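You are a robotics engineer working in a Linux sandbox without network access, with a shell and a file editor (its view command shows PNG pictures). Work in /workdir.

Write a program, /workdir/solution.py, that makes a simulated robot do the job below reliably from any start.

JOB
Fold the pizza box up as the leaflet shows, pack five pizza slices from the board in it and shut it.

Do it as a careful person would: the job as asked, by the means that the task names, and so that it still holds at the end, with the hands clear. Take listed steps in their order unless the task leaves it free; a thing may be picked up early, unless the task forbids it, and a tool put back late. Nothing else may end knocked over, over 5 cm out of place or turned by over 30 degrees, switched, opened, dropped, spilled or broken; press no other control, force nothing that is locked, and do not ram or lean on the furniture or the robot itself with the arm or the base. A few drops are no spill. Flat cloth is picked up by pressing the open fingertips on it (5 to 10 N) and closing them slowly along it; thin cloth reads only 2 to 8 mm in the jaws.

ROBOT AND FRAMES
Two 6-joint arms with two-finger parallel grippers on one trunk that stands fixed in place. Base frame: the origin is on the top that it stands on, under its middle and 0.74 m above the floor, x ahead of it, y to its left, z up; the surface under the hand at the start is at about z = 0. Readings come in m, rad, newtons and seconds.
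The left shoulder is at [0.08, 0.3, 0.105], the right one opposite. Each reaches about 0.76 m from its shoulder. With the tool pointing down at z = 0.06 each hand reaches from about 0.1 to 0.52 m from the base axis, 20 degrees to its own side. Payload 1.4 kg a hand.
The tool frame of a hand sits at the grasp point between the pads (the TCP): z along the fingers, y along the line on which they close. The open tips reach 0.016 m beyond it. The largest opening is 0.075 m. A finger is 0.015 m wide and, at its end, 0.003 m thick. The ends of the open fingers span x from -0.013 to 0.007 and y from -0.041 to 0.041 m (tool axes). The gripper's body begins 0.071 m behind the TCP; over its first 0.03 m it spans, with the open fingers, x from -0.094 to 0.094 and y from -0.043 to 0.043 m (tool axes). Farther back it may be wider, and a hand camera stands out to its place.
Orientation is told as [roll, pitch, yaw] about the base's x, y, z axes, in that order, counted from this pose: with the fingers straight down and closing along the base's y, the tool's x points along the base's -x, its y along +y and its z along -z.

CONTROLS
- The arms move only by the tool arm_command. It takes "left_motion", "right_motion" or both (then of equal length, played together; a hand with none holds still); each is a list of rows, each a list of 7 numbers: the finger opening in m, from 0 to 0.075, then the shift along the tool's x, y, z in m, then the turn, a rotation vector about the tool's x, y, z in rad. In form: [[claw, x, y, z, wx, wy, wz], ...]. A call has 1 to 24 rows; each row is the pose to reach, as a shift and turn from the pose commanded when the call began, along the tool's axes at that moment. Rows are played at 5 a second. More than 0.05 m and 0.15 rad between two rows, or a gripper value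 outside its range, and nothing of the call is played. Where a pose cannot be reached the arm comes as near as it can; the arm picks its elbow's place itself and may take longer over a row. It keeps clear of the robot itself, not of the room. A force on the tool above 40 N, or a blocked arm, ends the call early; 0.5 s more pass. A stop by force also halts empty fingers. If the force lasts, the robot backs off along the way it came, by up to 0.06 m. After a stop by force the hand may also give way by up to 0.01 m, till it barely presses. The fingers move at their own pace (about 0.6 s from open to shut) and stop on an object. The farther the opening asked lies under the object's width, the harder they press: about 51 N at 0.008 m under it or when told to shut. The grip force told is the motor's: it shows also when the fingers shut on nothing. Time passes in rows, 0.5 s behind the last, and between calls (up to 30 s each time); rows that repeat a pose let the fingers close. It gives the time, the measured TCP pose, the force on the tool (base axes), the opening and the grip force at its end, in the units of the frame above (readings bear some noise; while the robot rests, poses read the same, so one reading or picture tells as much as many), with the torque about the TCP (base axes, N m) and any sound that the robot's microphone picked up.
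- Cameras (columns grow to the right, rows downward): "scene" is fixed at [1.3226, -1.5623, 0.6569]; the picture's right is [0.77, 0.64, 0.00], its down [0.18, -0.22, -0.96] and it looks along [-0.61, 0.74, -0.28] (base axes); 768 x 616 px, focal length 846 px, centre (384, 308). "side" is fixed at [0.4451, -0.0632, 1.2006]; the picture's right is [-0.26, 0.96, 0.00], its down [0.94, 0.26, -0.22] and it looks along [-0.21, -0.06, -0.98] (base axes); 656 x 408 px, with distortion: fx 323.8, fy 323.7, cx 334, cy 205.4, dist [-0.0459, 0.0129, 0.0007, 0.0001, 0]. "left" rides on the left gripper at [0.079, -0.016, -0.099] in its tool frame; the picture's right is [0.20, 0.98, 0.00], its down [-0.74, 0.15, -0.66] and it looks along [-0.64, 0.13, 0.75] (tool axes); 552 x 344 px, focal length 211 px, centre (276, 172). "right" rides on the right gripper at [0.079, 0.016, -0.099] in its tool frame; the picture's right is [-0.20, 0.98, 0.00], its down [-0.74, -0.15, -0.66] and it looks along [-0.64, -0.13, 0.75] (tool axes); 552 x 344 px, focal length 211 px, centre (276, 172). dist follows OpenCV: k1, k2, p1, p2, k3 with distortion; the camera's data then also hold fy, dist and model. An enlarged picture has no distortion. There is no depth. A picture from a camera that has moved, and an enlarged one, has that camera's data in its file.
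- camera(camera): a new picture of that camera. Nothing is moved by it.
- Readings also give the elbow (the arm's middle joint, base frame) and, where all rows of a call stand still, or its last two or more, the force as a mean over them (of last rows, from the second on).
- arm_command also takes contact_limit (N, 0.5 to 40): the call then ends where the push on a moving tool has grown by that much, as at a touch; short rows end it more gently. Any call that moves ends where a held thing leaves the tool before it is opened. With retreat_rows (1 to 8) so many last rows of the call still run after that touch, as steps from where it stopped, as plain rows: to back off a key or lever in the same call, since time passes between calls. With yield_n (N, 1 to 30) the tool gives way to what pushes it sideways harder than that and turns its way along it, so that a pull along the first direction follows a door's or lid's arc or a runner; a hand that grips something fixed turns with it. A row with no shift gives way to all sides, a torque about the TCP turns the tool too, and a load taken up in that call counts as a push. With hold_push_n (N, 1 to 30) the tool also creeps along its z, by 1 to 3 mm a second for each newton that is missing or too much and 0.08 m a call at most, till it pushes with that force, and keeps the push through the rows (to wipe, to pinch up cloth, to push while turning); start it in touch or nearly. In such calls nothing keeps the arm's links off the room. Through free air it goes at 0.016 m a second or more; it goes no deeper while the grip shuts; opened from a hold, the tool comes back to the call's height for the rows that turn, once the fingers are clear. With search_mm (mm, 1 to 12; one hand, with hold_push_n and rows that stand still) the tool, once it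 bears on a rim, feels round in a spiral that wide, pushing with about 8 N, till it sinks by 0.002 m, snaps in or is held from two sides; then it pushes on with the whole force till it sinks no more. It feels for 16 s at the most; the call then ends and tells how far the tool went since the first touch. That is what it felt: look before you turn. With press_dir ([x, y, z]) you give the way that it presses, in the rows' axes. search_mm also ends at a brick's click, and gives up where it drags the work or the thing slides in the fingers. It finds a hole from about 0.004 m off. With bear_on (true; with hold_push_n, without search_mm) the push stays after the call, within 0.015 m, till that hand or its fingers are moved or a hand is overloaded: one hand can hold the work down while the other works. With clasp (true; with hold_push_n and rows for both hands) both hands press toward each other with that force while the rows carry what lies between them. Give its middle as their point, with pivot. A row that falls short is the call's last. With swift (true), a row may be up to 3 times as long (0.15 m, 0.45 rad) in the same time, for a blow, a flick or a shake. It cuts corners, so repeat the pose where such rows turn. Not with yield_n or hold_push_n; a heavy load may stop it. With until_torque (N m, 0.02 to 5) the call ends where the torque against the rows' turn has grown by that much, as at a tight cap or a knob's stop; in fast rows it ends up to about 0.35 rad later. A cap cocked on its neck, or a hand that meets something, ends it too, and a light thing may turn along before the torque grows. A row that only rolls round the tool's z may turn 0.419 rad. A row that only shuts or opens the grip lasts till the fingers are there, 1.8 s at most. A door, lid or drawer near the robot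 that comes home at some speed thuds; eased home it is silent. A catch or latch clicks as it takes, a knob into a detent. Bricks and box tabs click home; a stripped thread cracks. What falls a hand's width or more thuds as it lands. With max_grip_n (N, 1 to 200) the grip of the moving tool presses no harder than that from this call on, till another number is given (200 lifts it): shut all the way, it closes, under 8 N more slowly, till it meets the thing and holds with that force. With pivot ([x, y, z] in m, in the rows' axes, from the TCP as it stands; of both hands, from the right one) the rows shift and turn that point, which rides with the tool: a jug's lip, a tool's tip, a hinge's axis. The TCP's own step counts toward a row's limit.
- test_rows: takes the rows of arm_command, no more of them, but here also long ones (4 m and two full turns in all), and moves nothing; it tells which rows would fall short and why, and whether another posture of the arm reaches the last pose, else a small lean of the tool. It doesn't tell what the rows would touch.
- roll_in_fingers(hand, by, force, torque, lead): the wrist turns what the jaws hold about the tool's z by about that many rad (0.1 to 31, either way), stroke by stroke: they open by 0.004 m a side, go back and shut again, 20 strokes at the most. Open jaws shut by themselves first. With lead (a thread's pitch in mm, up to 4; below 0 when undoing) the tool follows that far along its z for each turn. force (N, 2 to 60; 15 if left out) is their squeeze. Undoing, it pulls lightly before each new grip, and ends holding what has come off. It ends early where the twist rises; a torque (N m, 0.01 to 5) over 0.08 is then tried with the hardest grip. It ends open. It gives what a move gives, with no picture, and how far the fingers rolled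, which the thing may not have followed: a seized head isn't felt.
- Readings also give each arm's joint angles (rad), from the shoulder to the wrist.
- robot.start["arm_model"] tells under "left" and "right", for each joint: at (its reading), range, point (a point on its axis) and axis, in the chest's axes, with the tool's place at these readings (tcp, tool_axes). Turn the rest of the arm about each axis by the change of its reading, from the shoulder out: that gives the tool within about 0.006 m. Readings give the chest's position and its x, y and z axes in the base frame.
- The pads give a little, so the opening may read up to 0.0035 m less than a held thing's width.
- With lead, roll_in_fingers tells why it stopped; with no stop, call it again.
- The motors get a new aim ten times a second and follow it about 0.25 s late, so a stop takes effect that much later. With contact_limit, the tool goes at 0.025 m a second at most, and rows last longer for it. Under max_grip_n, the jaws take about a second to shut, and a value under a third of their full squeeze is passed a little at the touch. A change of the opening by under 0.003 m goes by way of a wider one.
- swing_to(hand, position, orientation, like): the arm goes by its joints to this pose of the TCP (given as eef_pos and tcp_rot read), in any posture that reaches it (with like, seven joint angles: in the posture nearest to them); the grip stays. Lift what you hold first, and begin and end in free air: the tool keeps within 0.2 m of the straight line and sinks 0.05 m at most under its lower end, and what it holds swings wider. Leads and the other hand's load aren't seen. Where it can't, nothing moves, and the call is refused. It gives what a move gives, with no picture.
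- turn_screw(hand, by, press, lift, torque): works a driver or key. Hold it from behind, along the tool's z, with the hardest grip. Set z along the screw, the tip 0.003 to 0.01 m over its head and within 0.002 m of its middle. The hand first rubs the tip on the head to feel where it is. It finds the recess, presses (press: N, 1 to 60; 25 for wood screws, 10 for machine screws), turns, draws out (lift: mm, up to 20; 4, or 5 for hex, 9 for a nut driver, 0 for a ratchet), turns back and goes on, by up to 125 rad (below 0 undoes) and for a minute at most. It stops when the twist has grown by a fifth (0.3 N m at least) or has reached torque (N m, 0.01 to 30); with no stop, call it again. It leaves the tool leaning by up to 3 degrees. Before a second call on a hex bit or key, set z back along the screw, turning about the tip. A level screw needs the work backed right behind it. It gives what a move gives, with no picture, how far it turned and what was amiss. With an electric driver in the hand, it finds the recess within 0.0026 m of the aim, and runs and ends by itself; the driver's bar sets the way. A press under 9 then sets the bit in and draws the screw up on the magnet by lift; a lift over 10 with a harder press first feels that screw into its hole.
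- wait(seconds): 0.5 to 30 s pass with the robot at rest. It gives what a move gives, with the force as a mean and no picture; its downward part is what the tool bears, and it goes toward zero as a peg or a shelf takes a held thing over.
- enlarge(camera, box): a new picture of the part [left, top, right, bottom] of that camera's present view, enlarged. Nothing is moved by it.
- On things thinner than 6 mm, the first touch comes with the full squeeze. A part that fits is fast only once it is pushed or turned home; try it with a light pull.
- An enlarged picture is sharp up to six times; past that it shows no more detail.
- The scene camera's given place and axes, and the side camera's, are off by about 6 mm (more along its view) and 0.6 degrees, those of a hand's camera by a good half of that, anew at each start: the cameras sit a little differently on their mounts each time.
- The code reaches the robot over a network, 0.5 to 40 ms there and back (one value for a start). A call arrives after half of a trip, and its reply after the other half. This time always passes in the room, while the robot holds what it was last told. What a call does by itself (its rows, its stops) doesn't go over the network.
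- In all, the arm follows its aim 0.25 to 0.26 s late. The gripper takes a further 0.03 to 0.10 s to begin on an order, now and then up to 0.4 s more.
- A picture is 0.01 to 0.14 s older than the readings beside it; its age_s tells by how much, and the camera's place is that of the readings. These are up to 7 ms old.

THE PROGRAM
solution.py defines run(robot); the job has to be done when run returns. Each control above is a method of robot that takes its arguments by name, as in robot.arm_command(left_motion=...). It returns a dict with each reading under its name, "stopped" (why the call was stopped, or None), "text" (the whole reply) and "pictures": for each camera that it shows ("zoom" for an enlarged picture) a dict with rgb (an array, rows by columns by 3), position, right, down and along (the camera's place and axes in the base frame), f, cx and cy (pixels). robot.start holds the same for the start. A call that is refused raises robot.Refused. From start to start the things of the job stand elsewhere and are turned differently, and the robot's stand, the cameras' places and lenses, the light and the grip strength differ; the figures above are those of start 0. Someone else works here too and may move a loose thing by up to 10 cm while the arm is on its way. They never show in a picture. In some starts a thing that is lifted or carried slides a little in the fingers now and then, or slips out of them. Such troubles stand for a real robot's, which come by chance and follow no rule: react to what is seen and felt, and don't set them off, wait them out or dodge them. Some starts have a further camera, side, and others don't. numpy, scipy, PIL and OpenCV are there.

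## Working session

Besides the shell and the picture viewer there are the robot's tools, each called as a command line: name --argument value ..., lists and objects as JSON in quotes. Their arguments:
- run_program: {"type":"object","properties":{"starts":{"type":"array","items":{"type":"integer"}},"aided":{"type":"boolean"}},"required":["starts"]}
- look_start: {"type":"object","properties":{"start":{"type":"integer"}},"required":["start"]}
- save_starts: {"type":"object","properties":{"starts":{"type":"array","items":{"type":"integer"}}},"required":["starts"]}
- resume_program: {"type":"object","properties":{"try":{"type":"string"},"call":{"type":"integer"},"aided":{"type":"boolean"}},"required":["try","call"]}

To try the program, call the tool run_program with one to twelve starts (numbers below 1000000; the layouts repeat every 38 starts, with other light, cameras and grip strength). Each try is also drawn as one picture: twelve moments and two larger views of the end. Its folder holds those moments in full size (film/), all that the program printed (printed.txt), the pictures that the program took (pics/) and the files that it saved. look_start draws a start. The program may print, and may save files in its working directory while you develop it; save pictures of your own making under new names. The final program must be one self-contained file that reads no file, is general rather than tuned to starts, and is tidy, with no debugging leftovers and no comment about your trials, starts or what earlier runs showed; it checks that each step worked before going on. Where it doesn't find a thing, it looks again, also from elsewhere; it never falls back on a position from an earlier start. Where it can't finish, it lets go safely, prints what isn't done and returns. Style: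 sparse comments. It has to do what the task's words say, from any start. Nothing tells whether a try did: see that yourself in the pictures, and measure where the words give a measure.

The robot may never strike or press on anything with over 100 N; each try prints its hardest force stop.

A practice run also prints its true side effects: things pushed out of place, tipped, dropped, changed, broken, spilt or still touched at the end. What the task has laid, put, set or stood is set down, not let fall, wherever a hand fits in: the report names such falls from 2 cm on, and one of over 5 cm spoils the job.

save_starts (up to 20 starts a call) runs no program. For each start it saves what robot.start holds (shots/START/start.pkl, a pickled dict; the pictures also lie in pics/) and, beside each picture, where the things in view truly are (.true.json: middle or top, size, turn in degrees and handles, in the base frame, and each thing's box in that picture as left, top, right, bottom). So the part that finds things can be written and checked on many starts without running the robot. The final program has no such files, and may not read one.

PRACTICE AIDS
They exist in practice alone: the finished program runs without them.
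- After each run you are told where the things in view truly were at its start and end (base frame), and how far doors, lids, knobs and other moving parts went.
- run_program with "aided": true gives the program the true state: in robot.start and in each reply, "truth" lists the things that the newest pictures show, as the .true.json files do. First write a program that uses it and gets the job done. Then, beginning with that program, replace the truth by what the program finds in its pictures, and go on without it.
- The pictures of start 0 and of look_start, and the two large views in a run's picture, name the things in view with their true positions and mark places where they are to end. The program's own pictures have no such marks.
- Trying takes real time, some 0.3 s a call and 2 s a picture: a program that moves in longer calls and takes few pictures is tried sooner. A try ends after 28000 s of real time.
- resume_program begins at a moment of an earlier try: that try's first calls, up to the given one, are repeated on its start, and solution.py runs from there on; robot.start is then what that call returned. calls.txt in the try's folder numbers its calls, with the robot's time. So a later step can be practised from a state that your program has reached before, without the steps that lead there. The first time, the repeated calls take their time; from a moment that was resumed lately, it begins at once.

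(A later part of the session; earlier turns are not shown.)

```bash
cd /workdir && ls && wc -l src/*.py && python3 brief.py 049 2>&1 | cut -c1-220 | head -150
```

```text
__pycache__
a.txt
b.txt
base.py
brief.py
build.sh
e1.txt
e2.txt
e_1.py
e_2.py
e_3.py
ed.py
edit48.py
edit48b.py
f0.txt
f1.txt
f10.txt
f11.txt
f12.txt
f13.txt
f14.txt
f15.txt
f16.txt
f17.txt
f18.txt
f19.txt
f2.txt
f3.txt
f4.txt
f5.txt
f6.txt
f7.txt
f8.txt
f9.txt
fail0.pkl
fail0a.pkl
fail10.pkl
fail10a.pkl
fail11a.pkl
fail12.pkl
fail12a.pkl
fail13.pkl
fail13a.pkl
fail14a.pkl
fail15.pkl
fail15a.pkl
fail16a.pkl
fail17.pkl
fail18.pkl
fail18a.pkl
fail19.pkl
fail19a.pkl
fail1a.pkl
fail2.pkl
fail2a.pkl
fail3.pkl
fail3a.pkl
fail4.pkl
fail4a.pkl
fail5a.pkl
fail6a.pkl
fail7a.pkl
fail8.pkl
fail8a.pkl
fail9.pkl
fail9a.pkl
fake.py
fit_a.pkl
fk.sh
fs.sh
last.sh
log.txt
mont.py
o0.txt
o1.txt
old
pick.py
pics
plot.py
rec.py
runs
seg.sh
shots
sim2d.py
sim2r.py
solution.py
src
start0
state.py
t_a.py
t_ang.py
t_arms.py
t_body.py
t_cal.py
t_calls.py
t_cem.py
t_chk.py
t_d.py
t_e.py
t_e1.py
t_err.py
t_fit0.py
t_fit1.py
t_fl.py
t_fs.py
t_fs2.py
t_fs3.py
t_g0.py
t_g1.py
t_grip.py
t_h.py
t_k.py
t_kin.py
t_l.py
t_l2.py
t_l3.py
t_l4.py
t_lid.py
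t_lk.py
t_lock.py
t_map.py
t_map2.py
t_meet.py
t_o.py
t_o4.py
t_opt.py
t_opt2.py
t_opt3.py
t_p.py
t_p2.py
t_p3.py
t_p4.py
t_p5.py
t_p6.py
t_path.py
t_pinch.py
t_plate.py
t_pry.py
t_r2.py
t_rect.py
t_s0.py
t_s1.py
t_s10.py
t_s2.py
t_s51.py
t_s8.py
t_sh.py
t_sl.py
t_ss.py
t_state.py
t_stop.py
t_tab.py
t_tab2.py
t_tab3.py
t_top.py
t_x.py
tables.pkl
vis.py
    31 src/body.py
   112 src/card.py
    10 src/dbg.py
   239 src/dev.py
    19 src/e17.py
     6 src/e18.py
    11 src/e19.py
    30 src/e20.py
    63 src/e21.py
    85 src/geom.py
   108 src/jobs.py
    96 src/kin.py
   406 src/ops.py
   321 src/packer.py
   523 src/plan.py
   163 src/rig.py
   252 src/sight.py
    37 src/site.py
   106 src/space.py
   404 src/world.py
  3022 total
== start20  {limit: 1700}
74 pry side- l: side-18 | 91 pry side- l: side-85>41 | 103 pry side+ l: L2 side+19 | 120 pry side+ l: L2 side+87>42 | 135 press side+ l: side+142>82 | 153 press side- l: side-141>81 | 171 crack ear- r: ear-155>85 | 195 c
== start21  {limit: 1700}
82 pry side+ r:  | 94 pry side- r: L2 | 110 pry side+ r:  | 123 pry side- r: SNAG(40 N) | 135 pry side- r: side-57>30 | 148 pry side- r: side-135>66 | 161 flatt side- r: side-135>75 | 176 flatt side- r: side-138>80 | 190
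== start22  {limit: 1700}
97 pry side+ r: side+23 | 110 pry side+ r: side+98>50 | 123 pry side- r: SNAG(40 N) | 131 pry side- r: | 144 press side+ r: side+142>83 | 162 pry side- r: | 175 flatt side+ r: side+139>82 | 190 drag side+90 | 215 pry sid
== start23  {limit: 1700}
86 pry side- r: | 100 pry side- r: side-20 | 114 pry side- r: side-91>43 | 126 press side- r: side-140>81 | 144 flatt side- r: side-141>83 | 158 drag side-90 | 190 pry side+ r: side-83,side+15 | 203 pry side+ r: side+80>
== start24  {limit: 1700}
88 pry side+ r:  | 101 pry side- r: side-8 | 117 pry side- r: side-60>35 | 128 pry side+ r: side+28 | 142 pry side+ r: side+134>67 | 154 flatt side+ r: side+138>77 | 169 flatt side+ r: side+140>81 | 183 flatt side+ r: si
== start25  {limit: 1700}
89 pry side+ l:  | 103 pry side+ l: side+27 | 116 pry side+ l: side+111>54 | 129 press side+ l: side+144>84 | 145 drag side+90 | 174 drag | 196 pry side- l: SNAG(40 N) side+84 | 207 pry side- l: side-28 | 219 pry side- l
== start26  {limit: 1700}
88 pry side- l:  | 104 pry side- l: side-16 | 121 pry side- l: side-82>40 | 132 press side- l: side-140>81 | 152 drag side-89 | 184 drag | 213 pry side+ l: side-81 | 235 pry side+ l:  | 248 pry side+ l: side+26 | 264 pry
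== start27  {no_side: 1, limit: 1700}
78 drag SNAG(no wall to drag the box b) | 78 drag SNAG(no wall to drag the box b) | 78 drag SNAG(no wall to drag the box b) | 78 drag SNAG(no wall to drag the box b) | 78 drag SNAG(no wall to drag the box b) | 78 drag SN
== start42  {no_side: 1, limit: 1700}
76 pry side+ r: SNAG(40 N) | 84 pry side- r:  | 98 pry side- r: side-56>28 | 110 pry side- r: side-118>57 | 122 pry side+ r:  | 137 pry side+ r:  | 148 pry side+ r: side+63>33 | 160 press side- r: side-144>84 | 176 pry s
== start47  {no_side: 1, limit: 1700}
82 pry side- r:  | 99 pry side- r: side-22 | 111 pry side- r: side-76>39 | 123 press side- r: side-140>81 | 140 drag side-89 | 172 pry side+ r: side-81 | 185 pry side+ r: side+52>33 | 197 pry side+ r: side+138>69 | 208 f
== start51  {limit: 1700}
75 pry side- r: side-15 | 88 pry side- r: side-82>39 | 99 press side- r: side-136>78 | 115 flatt side- r: side-138>81 | 128 drag side-90 | 153 pry side+ r: side-81 | 167 pry side+ r: side+52>32 | 179 pry side+ r: side+13
== start56  {no_side: 1, limit: 1700}
72 pry side- l: side-6 | 90 pry side- l: side-63>33 | 102 pry side- l: side-137>68 | 113 flatt side- l: side-140>78 | 126 flatt side- l: side-139>81 | 139 drag side-90 | 165 pry side+ l: L2 side-81,side+23 | 180 pry side
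```

```bash
cd /workdir && cat src/ops.py
```

```text
# The ways to work the card, all in the box's frame. Angles are in degrees here.
WIDTH = {'side': 0.0492, 'wing': 0.0411, 'flap': 0.0413, 'inner': 0.0537}
PLACES = {'side': (0, -0.04, 0.04), 'wing': (-0.215, -0.235, -0.195), 'flap': (0, -0.04, 0.04, -0.08, 0.08),
          'inner': (0, -0.035, 0.035, -0.07, 0.07)}


def kind(name):
    return name.rstrip('+-')


def sign(name):
    return -1 if name[-1] == '-' else 1


def frames_at(angles):
    return panel_frames({name: rad(a) for name, a in angles.items()})


def span(a, b, step):
    return np.linspace(a, b, 2 + int(abs(b - a) / step))


def toward(angle):
    return vec(math.cos(rad(angle)), 0, math.sin(rad(angle)))


def behind(edge, spot, normal):
    """Where a fingertip has to be to bear on a panel at the spot, or with its pad on the panel's edge."""
    return spot - max(0, (spot - edge) @ normal) * normal


class Move:
    """Steps played in one go, which leave these angles. With feel, a touch-down. With aside, the other hand's fingertips go to
    these places (x, z). With pinches, card has to be in the jaws at the end."""

    def __init__(self, *steps, feel=None, aside=(), pinches=False, leaves=None, **options):
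        self.steps, self.feel, self.aside, self.pinches, self.leaves, self.options = steps, feel, aside, pinches, leaves or {}, options


class Until:
    """Runs of moves, played one after another till the robot passes the test. A stop by force only ends its run."""

    def __init__(self, test, *runs):
        self.test, self.runs = test, runs
        self.steps = [step for move in runs[0] for step in move.steps]


def yields(limit):
    return lambda rig, hand: rig.now[hand + '_force'][2] < limit


class Way:
    """One way to do a job: its moves, what speaks against it, the spots that need the table under them, and the card's sweep."""

    def __init__(self, *moves, cost=0.0, ground=(), sweep=(), hands=HANDS, pitch=None):
        self.hands, self.pitch = hands, pitch
        self.moves, self.cost, self.ground, self.sweep = moves, cost, np.reshape(ground, (-1, 3)), np.reshape(sweep, (-1, 4))
        self.steps = [s for m in moves for s in m.steps]
        self.Ts = np.array([s.T for s in self.steps])
        self.spans = np.array([s.span for s in self.steps])


def outline_balls(angles, names, radius):
    frames = frames_at(angles)
    points = [apply(frames[n], np.insert(MARK_XY[MARK_PANEL == NAMES.index(n)][::4], 2, 0, 1)) for n in names]
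    return np.insert(np.vstack(points), 3, radius, 1)


@functools.cache
def panel_sweep(name):
    names = [n + name[-1] for n in ('ear', 'heel')] if kind(name) == 'side' else [name]
    return np.vstack([outline_balls({name: a}, names, 0.002) for a in (30, 60, 100, 140)])


class Crease:
    """A place on a crease that lies on the table, with one fingertip inside of it and one outside."""

    def __init__(self, name, s, flip):
        panel = PANELS['rim' if name == 'inner' else name]
        self.along, self.out = panel['axis'], np.cross(Z, panel['axis'])
        self.point = panel['point'] * (1, 1, 0) + s * np.abs(self.along)
        self.width, self.flip = WIDTH[kind(name)], flip

    def step(self, inside, roll, width, jaw=None, press=0, lift=0.0, push=0):
        anchor = self.point - inside * self.out + (THICK + lift) * Z
        R = turn(self.along, rad(roll)) @ axes(-Z, self.flip * self.out)
        return Step(tip_pose(anchor, R, -self.flip * width / 2), width if jaw is None else jaw, -press * Z - push * self.out, anchor, width)

    def across(self, inside, roll, bite):
        s = min(0.99, (inside * math.sin(rad(roll)) + bite) / self.width)
        return inside * math.cos(rad(roll)) + self.width * math.sqrt(1 - s * s)


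def lever(name, s, flip, rest, dip, top=48):
    """One fingertip pins the card inside the crease; the other squeezes the panel's edge and rolls it up."""
    c = Crease(name, s, flip)
    bite = c.width * math.sin(rad(max(0, rest)))
    inside = min(0.028, 0.07 - c.width * math.cos(rad(rest)))
    first = np.interp(rest, (3, 12), (-dip, -0.5))
    press, grip = (OPT.get('press', 25), OPT.get('grip', 16)) if rest < 12 else (22, 13)

    def rolled(roll):
        r = max(0, roll)
        return c.step(inside, roll, c.across(inside, roll, bite), 0, press * np.interp(r, (4, 20, 48), (1, 0.72, 0.6)), 0.003 * math.sin(rad(r)), 6 - r / 10)

    last = c.across(inside, top, bite)
    return Way(Move(c.step(inside, first, OPEN, lift=0.02 + bite)),
               Move(c.step(inside, first, OPEN), feel=(0, -flip * OPEN / 2, TIP)),
               Move(c.step(inside, first, OPEN, press=press)),
               Move(rolled(first), rest=2, max_grip_n=grip),
               Move(*map(rolled, np.r_[np.arange(first, 9, OPT.get('rate', 3))[1:], np.linspace(9, top, OPT.get('late', 7))]), rest=1),
               Move(c.step(inside, top, last, OPEN, 3), c.step(inside, top - 10, OPEN, lift=0.004), c.step(inside, 15, OPEN, lift=0.01),
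                    c.step(0.01, 0, OPEN, lift=0.06)),
               cost=abs(dip - 3.3) / 4, ground=[c.point - inside * c.out, c.point + c.width * c.out], sweep=panel_sweep(name))


def press_over(name, s, flip, rest, top, roll):
    """One fingertip pins the card; the other presses a raised panel nearly flat, so that it springs back to upright."""
    c = Crease(name, s, flip)
    inside = min(c.width - 0.006, 0.067 - c.width * math.cos(rad(rest)))
    most = min(top, roll + deg(math.acos((OPT.get('spare', 0.0) - inside * math.cos(rad(roll))) / c.width)))
    bite = c.width * math.sin(rad(rest))
    first, last = c.across(inside, roll, bite), inside * math.sin(rad(most)) / math.sin(rad(most - roll)) + 0.001

    def at(r, width, press):
        return c.step(inside, r, width, press=press, lift=0.003 * math.sin(rad(r)))

    return Way(Move(c.step(inside, 0, OPEN, lift=0.02 + bite)),
               Move(c.step(inside, 0, OPEN), feel=(0, -flip * OPEN / 2, TIP)),
               Move(at(0, c.across(inside, 0, bite), 12), *[at(r, c.across(inside, r, bite), 18 - r / 8) for r in span(0, roll, 7)[1:]],
                    *[at(roll, w, 12) for w in span(first, last, 0.005)[1:]], max_grip_n=OPT.get('crush', 25), rest=OPT.get('linger', 24)),
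               Move(*[at(roll * (1 - k), last + k * (0.066 - last), 6) for k in np.linspace(0, 1, 10)[1:]],
                    c.step(inside - 0.008, 0, OPEN, lift=0.005), c.step(inside - 0.008, 0, OPEN, lift=c.width + 0.012),
                    leaves={name: sprung(most - 14)}),
               cost=(top - most) / 20 + roll / 100, ground=[c.point - inside * c.out], sweep=panel_sweep(name))


def flatten(name, s, flip, rest, top):
    """One fingertip pins the card beyond a raised panel's reach; the other lays the panel flat, so that it springs back to square."""
    c = Crease(name, s, flip)
    inside = min(c.width + 0.004, 0.068 - c.width * math.cos(rad(rest)))

    def outer(angle, share):
        return vec(inside, 0, -THICK / 2) + THICK / 2 * toward(angle - 90) + share * c.width * toward(angle)

    def at(angle, press, share=1.0):
        roll = share * min(deg(math.atan2(*outer(a, 0.7)[::-2])) for a in (angle, angle - 25))
        tip = outer(angle, 0) @ toward(angle - 90) / math.sin(rad(angle - roll))
        return c.step(inside, roll, max(tip, outer(angle, 1) @ toward(roll)), press=press, lift=0.003 * math.sin(rad(roll)))

    return Way(Move(c.step(inside, 0, OPEN, lift=0.015 + c.width)),
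               Move(c.step(inside, 0, OPEN), feel=(0, -flip * OPEN / 2, TIP)),
               Move(*[at(rest, 14, k) for k in (0, 0.5)], *[at(a, np.interp(a, (120, 165), (14, 20))) for a in span(rest, top, 7)],
                    max_grip_n=30, rest=5),
               Move(*[at(a, 8) for a in span(top, 75, 15)[1:]], at(70, 4, 0.5), c.step(inside - 0.008, 0, OPEN, lift=0.005),
                    c.step(inside - 0.008, 0, OPEN, lift=c.width + 0.012), leaves={name: sprung(top)}),
               ground=[c.point - inside * c.out], sweep=panel_sweep(name))


def sprung(angle):
    """Where a crease comes to rest after it was bent this far."""
    return 0.59 * (angle - 15)


def turn_ear(name, flip, lean, side, now, top):
    """Pinches an ear from above and turns it in past square, so that it springs back to square."""
    end, out = np.sign(PANELS[name]['point'][0]), sign(name)
    R = turn(Z, rad(lean)) @ axes(-out * Y, flip * Z)
    grip = tip_pose(vec(end * (0.1198 if R[0, 0] * end > 0 else 0.1108), out * 0.161, THICK / 2), R)

    def at(angle, jaw=0.0, lift=0.0, wall=np.clip(side, 78, 82)):
        T = frames_at({'side' + name[-1]: wall, name: angle})[name] @ grip
        return Step(shifted(T, -lift * T[:3, 2]), jaw, span=max(jaw, THICK))

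    rest = max(now, 0.55 * top)
    return Way(Move(at(now, 0.04, 0.035, side)),
               Move(at(now, 0.04, 0, side), rest=1),
               Move(at(now, 0, 0, side), rest=4, max_grip_n=OPT.get('pinch', 40), pinches=True),
               Move(*map(at, span(now, top, 8)), rest=OPT.get('dwell', 6), leaves={name: top}),
               Move(*map(at, span(top, rest, 8)[1:]), at(rest, 0.025), at(rest, 0.025), at(rest, 0.025, 0.04), leaves={name: rest}),
               cost=abs(lean) / 40)


FINGER_EDGE = np.vstack([np.linspace((x0, 0, 0), (x1, 0, -0.048), 25) for x0, x1 in ((0.0065, 0.007), (-0.004, -0.052))])


def tuck(name, flip, pitch, side, now, top):
    """The inner finger sweeps an ear round. Then the jaws squeeze it against its side wall, so that it springs back to square."""
    end, out = np.sign(PANELS[name]['point'][0]), sign(name)
    R = turn(Y, rad(pitch)) @ axes(-Z, flip * out * Y)
    edge = FINGER_EDGE @ R.T
    lead = (-end * edge[edge[:, 2] < 0.019, 0]).max()
    arm, wall, first = 0.03, 0.1265 + 0.042 * math.cos(rad(side)), min(now, 75) - 25

    def at(ahead, inner, outer, lift=0.0, push=0.0):
        tip = vec(end * (0.0758 + ahead + lead), out * inner, 0.028 + lift)
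        return Step(tip_pose(tip, R, -flip * (outer - inner) / 2), outer - inner, -out * push * Y)

    def sweep(e, lift=0.0, hinge=None):
        radius = np.interp(e, (0, 60, 115), (0.044 - 0.6 * lead, 0.042, arm))
        hinge = hinge or np.interp(e, (first, first + 35, 115), (wall + 0.008, 0.131, 0.128))
        c, s = math.cos(rad(e)), math.sin(rad(e))
        inner = hinge - radius * s
        outer = max(inner + 0.02, np.interp(e, (95, 125), (wall + 0.013, 0.134)))
        return at(radius * c + 0.0015 * s, inner, outer, lift, np.interp(e, (5, 25, 50, 75), (0, 2, 2, 0)) * (now < 20))

    jaw = THICK + arm * math.tan(rad(180 - top))
    squeeze = [at(-arm, 0.106 + k * (0.022 - jaw), 0.132 - 0.004 * k) for k in np.linspace(0, 1, 4)]
    return Way(Move(sweep(first, 0.036)),
               Move(sweep(first), *map(sweep, span(first, 125, 11)[1:]), squeeze[0], pace=0.015, rest=1, max_grip_n=OPT.get('nip', 15)),
               Move(*squeeze[1:], rest=7, leaves={name: top}),
               Move(at(-arm, 0.104, wall + 0.01), at(-arm, 0.1, wall + 0.014), *map(sweep, (100, 80)), sweep(62, 0, wall + 0.008),
                    sweep(62, 0.036, wall + 0.008), pace=0.018, leaves={name: sprung(top)}),
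               cost=0.8 + abs(pitch) / 50 + 60 * (lead - 0.007))


def wall_spot(front, curl, reach, s):
    """A spot on the outside of the inner wall."""
    bend = min(0.85 * curl, 45 + curl / 4)
    return apply(frames_at({'front': front, 'rim': bend, 'inner': curl - bend})['inner'], (0.1348 + reach, s, 0))


def raise_front(s, flip, front, curl, tilt):
    """The shut fingers scoop the inner wall's edge up and swing it on round the front wall's crease."""
    R = axes(toward(270 - tilt), flip * toward(-tilt))

    def step(tip, push=0, up=0):
        return Step(tip_pose(tip, R, -flip * 0.003), 0, -push * X + up * Z)

    def swung(by):
        crease = vec(0.079, s, 0)
        return crease + turn(-Y, rad(by)) @ (tips[-1] - crease)

    edge, most = wall_spot(front, curl, 0.047, s), OPT.get('swing', 38)
    start = vec(edge[0] + 0.014, s, max(0.006 * math.sin(rad(tilt)), edge[2] - 0.022))
    tips = np.array([wall_spot(front + k * (41 - front), curl + k * max(0, 35 - curl), 0.047, s) for k in np.linspace(0, 1, 9)]) - (0.003, 0, 0.02)
    tips[:, 2] = np.maximum(tips[:, 2], start[2] + 0.001)
    return Way(Move(step(start + 0.04 * toward(90 - tilt) + 0.02 * Z)),
               Move(step(start), feel=(0, flip * 0.003, TIP) if start[2] < 0.0031 else None),
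               Move(step(start + 0.001 * Z), *[step(tip, 5, 4 - k / 2) for k, tip in enumerate(tips)], pace=0.01, rest=1),
               Move(*[step(swung(by), 5) for by in span(0, most, 6)[1:]], pace=0.01, rest=6),
               Move(*[step(swung(by), max(0, by / 8)) for by in span(most, -10, 12)[1:]], step(swung(-10) + 0.035 * X + 0.01 * Z),
                    step(swung(-10) + 0.04 * X + 0.04 * Z), pace=0.02, leaves={'front': 35}),
               cost=(30 - tilt) / 30, ground=[vec(0.07, s, 0), start])


def lock_front(s, flip, front, curl, tilt, slant):
    """The leading fingertip pushes the front wall against the held side and rides the inner wall over and down.
    Then the jaws pinch both walls and work the tabs over the floor till they click."""
    def step(tip, tilt, width, push=0, press=0, jaw=None):
        R = turn(toward(-tilt), rad(slant)) @ axes(toward(270 - tilt), flip * toward(-tilt))
        return Step(tip_pose(tip, R, -flip * width / 2), width if jaw is None else jaw, -push * X - press * Z, tip, width)

    def spot(f, c, reach=None):
        root, tip = wall_spot(f, c, 0, s), wall_spot(f, c, reach or np.interp(c, (100, 135), (0.03, 0.04)), s)
        return root + (tip - root) * (min(1, (0.077 - root[2]) / (tip[2] - root[2])) if tip[2] > 0.077 else 1)

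    def pushing(f, off=0.0):
        lean = np.interp(f, (60, 88), (tilt, 0))
        tip = behind(wall_spot(f, curl, 0.048, s), spot(f, curl, 0.03 - 0.012 * bent), toward(193 - lean)) + (0.003 + off) * toward(90 * bent)
        return step(tip, lean, wide, *((0, 0) if off else (np.interp(f, (front, 90), (1, 5)) + 3 * bent, 12 * bent)))

    def folding(c, f=90):
        c = max(c, curl + 12 * bent)
        tip, lean = spot(f, c) + np.interp(c, (60, 90), (0.002, 0)) * X, np.interp(c, (110, 150), (0, -5))
        width = min(wide, np.interp(c, (80, 100, 130), (0.06, 0.02, 0)) + (vec(0.0805, s, 0.052) - tip) @ toward(-lean))
        push = np.interp(c, (60, 120), (5, 3)) * np.interp(f, (85, 90), (0, 1))
        return step(tip, lean, width, push, np.interp(c, (min(curl, 55), 60, 120, 160), (2, 10, 10, 4)))

    def astride(z):
        return step(home - 0.012 * X + z * Z, 0, 0.034)

    def pinch(lean=0, press=0):
        return step(home, lean, 0.01, 2, press, 0)

    def rock(press, grip):
        return [Move(*[pinch(lean, press) for lean in (0, -15, -15, 5, 5, -15, -15, 5, 5, 0)], rest=1, max_grip_n=grip)]

    nearly, home = front > 75 and curl > 150, spot(90, 180)
    wide, bent, curl = 0.056, np.interp(curl, (55, 90), (0, 1)), min(curl, 120)
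    front = min(front - 12 * (1 - bent), 55 + 25 * bent)
    start = pushing(front, 0.022)
    sweep = [(*wall_spot(90, c, 0.05, v), 0.006) for c in range(0, 180, 15) for v in np.linspace(-0.12, 0.12, 17)]
    down = [folding(c) for c in span(100, 135, 6)[1:]]
    ease = [folding(76, 88), folding(76, 88), *[folding(c, 85) for c in (76, 84, 92, 92, 80, 80, 88, 96, 100, 100)]]
    folds = [Move(astride(0.06)), Move(astride(0), rest=1)] if nearly else [
        Move(Step(shifted(start.T, 0.04 * Z), wide)),
        Move(start, rest=1),
        Move(*map(pushing, span(front, 90, 6)), pace=0.008, rest=2, max_grip_n=200),
        Move(*map(folding, span(min(curl + 5, 70), 75, 6)), pace=0.005, rest=1),
        Until(yields(18), [Move(*map(folding, (80, 84, 88, 92, 92, 80, 80, 88, 96, 96, 84, 84, 92, 96, 100)), pace=0.005, rest=2)],
              *[[Move(*ease, pace=0.008, rest=2)]] * 3),
        Until(yields(20), [Move(*down, rest=1)], *[[Move(*ease, *down, pace=0.012, rest=1)]] * 3),
        Move(*map(folding, span(135, 160, 7)[1:]), rest=1)]
    return Way(*folds,
               Until(lambda rig, hand: rig.clicks >= 2, [Move(pinch(-5), rest=5)],
                     rock(0, 200), rock(8, 14), rock(0, 30), rock(10, 8), rock(10, 200), rock(8, 14)),
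               Move(pinch(), *map(astride, (0, 0, 0, 0.06)), max_grip_n=200),
               cost=(20 - tilt) / 30 + abs(s) * 5 + abs(abs(slant) - OPT.get('slant', 0)) / OPT.get('sl', 20), ground=[vec(0.07, s, 0)], sweep=sweep)


# Where each slice is lowered across the box, and where it is then slid to, up to its neighbour.
BERTHS = [(-0.078, -0.086), (-0.022, -0.044), (0.02, -0.002), (0.064, 0.04), (0.091, 0.083)]
PITCHES = (0, 15, -15, 28, -28)
# Slices are soft: they are held at this opening, not with the jaws told to shut.
SNUG = 0.035


def slice_grip(pitch, flip):
    return tip_pose(vec(0, 0, 0.009), axes(-Z, flip * X) @ turn(Y, rad(pitch)))


def lay_slice(berth, pitch, flip, hands):
    """Slides a slice up to the last one with the fingertips just above that, and lets it settle."""
    def at(v, lift, jaw=SNUG):
        return Step(pose((-0.003, v, THICK + lift), turn(Z, math.pi / 2)) @ slice_grip(pitch, flip), jaw, span=max(jaw, 0.038))

    (first, last), low = BERTHS[berth], 0.012 if berth else 0.001
    return Way(Move(at(first, 0.07)),
               Move(at(first, 0.028), rest=1),
               Move(at(first, low), at(first, low), at(last, low), pace=0.006, rest=2),
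               Move(*[at(last, low, 0.048)] * 3, at(last, 0.04, 0.048), at(last, 0.07, 0.048), pace=0.015),
               cost=abs(pitch) / 40, ground=[vec(0, last, 0)], hands=hands, pitch=pitch)


def lid_angles(total, rest=(0, 0)):
    """How the back wall's crease and the lid's share a turn, from where they rest."""
    lid = max(total - 89, rest[1] + 12 * np.clip((total - sum(rest)) / (101 - rest[0]), 0, 1) ** 2)
    return {'back': total - lid, 'lid': lid}


@functools.cache
def lid_sweep(top):
    return np.vstack([outline_balls({**lid_angles(total), 'flap': 65, 'wing+': 88, 'wing-': 88}, ('lid', 'flap', 'wing+', 'wing-'), 0.002)
                      for total in span(12, top, 8)])


def raise_lid(wing, flip, first, top, pitches):
    """Pinches a wing lightly, so that it can turn in the fingers, and raises the back wall and the lid by it."""
    def at(total, jaw=0, back=0.0):
        pin = apply(frames_at({**lid_angles(total), wing: 93})[wing], (-0.213, sign(wing) * 0.15, THICK / 2))
        up = toward(90 - np.interp(total, (0, top), pitches))
        return Step(tip_pose(pin + (back - 0.009) * up, axes(-up + 0.05 * sign(wing) * Y, flip * Y)), jaw)

    rest = max(first, 0.5 * (top - 25))
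    return Way(Move(at(first, 0.04, 0.04)),
               Move(at(first, 0.04), rest=1),
               Move(at(first), rest=4, max_grip_n=15, pinches=True),
               Move(*map(at, span(first, top, 6)[1:]), rest=6, leaves=lid_angles(top)),
               Move(*map(at, span(top, rest, 8)[1:]), at(rest, 0.036), at(rest, 0.036), at(rest, 0.036, 0.05), leaves={'back': rest, 'lid': 0}),
               cost=(95 - top) / 25 + abs(pitches[0]) / 100, sweep=lid_sweep(top))


# The fingertips that keep the box from sliding while the lid is swung over, and their way round the flap and behind the wall (x, z).
STOP = (0.0845, 0.03)
STEER = [(0.105, 0.035), (0.108, 0.089), (0.088, 0.074), (0.074, 0.068), (0.061, 0.066), (0.061, 0.06), (0.06, 0.054), (0.06, 0.048)]
AWAY = [(0.066, 0.06), (0.078, 0.072), (0.115, 0.085)]
AJAR, SHUT = {'back': 84, 'lid': 67}, {'back': 88, 'lid': 93, 'flap': 93}


def shut_lid(s, flip, rest, flap, tilts, lean):
    """The rear finger swings the lid over; the other hand steers the flap in behind the front wall."""
    def lid_spot(total, reach):
        return apply(frames_at(lid_angles(total, rest))['lid'], (-0.1282 - reach, s, 0))

    def pushing(total, force=2, off=0.0):
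        tilt = np.interp(total, (40, 100, 150), tilts)
        R = turn(X, -flip * rad(lean)) @ turn(Y, -rad(tilt)) @ axes(-Z, flip * X)
        # The flap's tip must stay short of the front finger, or the lid wedges between the jaws.
        most = (0.061 - 0.041 * toward(180 - total - flap) @ toward(tilt)) / max(0.1, toward(180 - total) @ toward(tilt))
        reach = max(0.1495 - most, np.interp(total - rest[1], (60, 92, 160), (0.123, 0.088, 0.112)))
        rear = behind(lid_spot(total, 0.1495), lid_spot(total, reach), toward(tilt))
        rear -= np.interp(total, (0, 60), (0.012, 0)) * Z
        rear += max(0, 0.004 - rear[2]) * Z + off * toward(np.interp(total, (90, 150), (180, 110)))
        return Step(tip_pose(rear, R, -flip * OPEN / 2), OPEN, force * toward(90 - total), rear)

    def steer(off, again=True):
        path = [np.add(spot, off) for spot in STEER]
        moves = [Move(aside=AWAY, pace=0.012), Move(pushing(155, 3), pushing(162, 3), pace=0.008, rest=1)] * again
        moves.append(Move(aside=path[again:5], pace=0.008, rest=1))
        for total, spot in zip((164.5, 167, 169), path[5:]):
            moves += [Move(pushing(total, 3), pace=0.004), Move(aside=[spot], pace=0.004)]
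        return moves + [Move(pushing(174, 5), pace=0.004, rest=2)]

    def close(*offs, again=True):
        return [Until(yields(13), steer(offs[0], again), *map(steer, offs[1:])),
                Move(aside=AWAY, pace=0.012),
                Move(pushing(180, 12), pace=0.004, rest=15),
                Move(pushing(180, 0), pushing(175, 0), pace=0.003),
                Move(pushing(159, 0), pace=0.008, rest=3)]

    first, rest = min(sum(rest), 150), np.minimum(rest, (60, 55))
    near = pushing(first, 0, 0.022)
    free = min(Space(card_slabs(np.eye(4), {**{n: rad(a) for n, a in lid_angles(t, rest).items()}, 'flap': rad(flap)}))
               .clearance(hand_balls(pushing(t).T, OPEN)[FINGERS:]).min() for t in span(max(first, 60), 160, 15))
    return Way(Move(Step(shifted(near.T, -0.05 * near.T[:3, 2]), OPEN)),
               Move(near, rest=1),
               Move(*map(pushing, span(first, max(first, 120), 6)), pace=0.018, leaves=lid_angles(120)),
               Move(*[pushing(t, 3) for t in span(max(first, 120), 162, 5)[1:]], pace=0.01, rest=2, leaves=AJAR),
               Until(lambda rig, hand: rig.sees_shut({**AJAR, 'flap': flap}),
                     close((0, 0), (0, 0.005), (-0.004, -0.002), again=False), close((-0.003, 0), (0.003, 0.003)), close((0.003, 0), (0, 0))),
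               Move(pushing(159, 0, 0.03)),
               cost=abs(lean) / 40 + abs(s) * 5 + (25 - tilts[1]) / 40 + (100 * max(0, 0.015 - free) if free > 0.004 else np.inf),
               sweep=lid_sweep(160))
```

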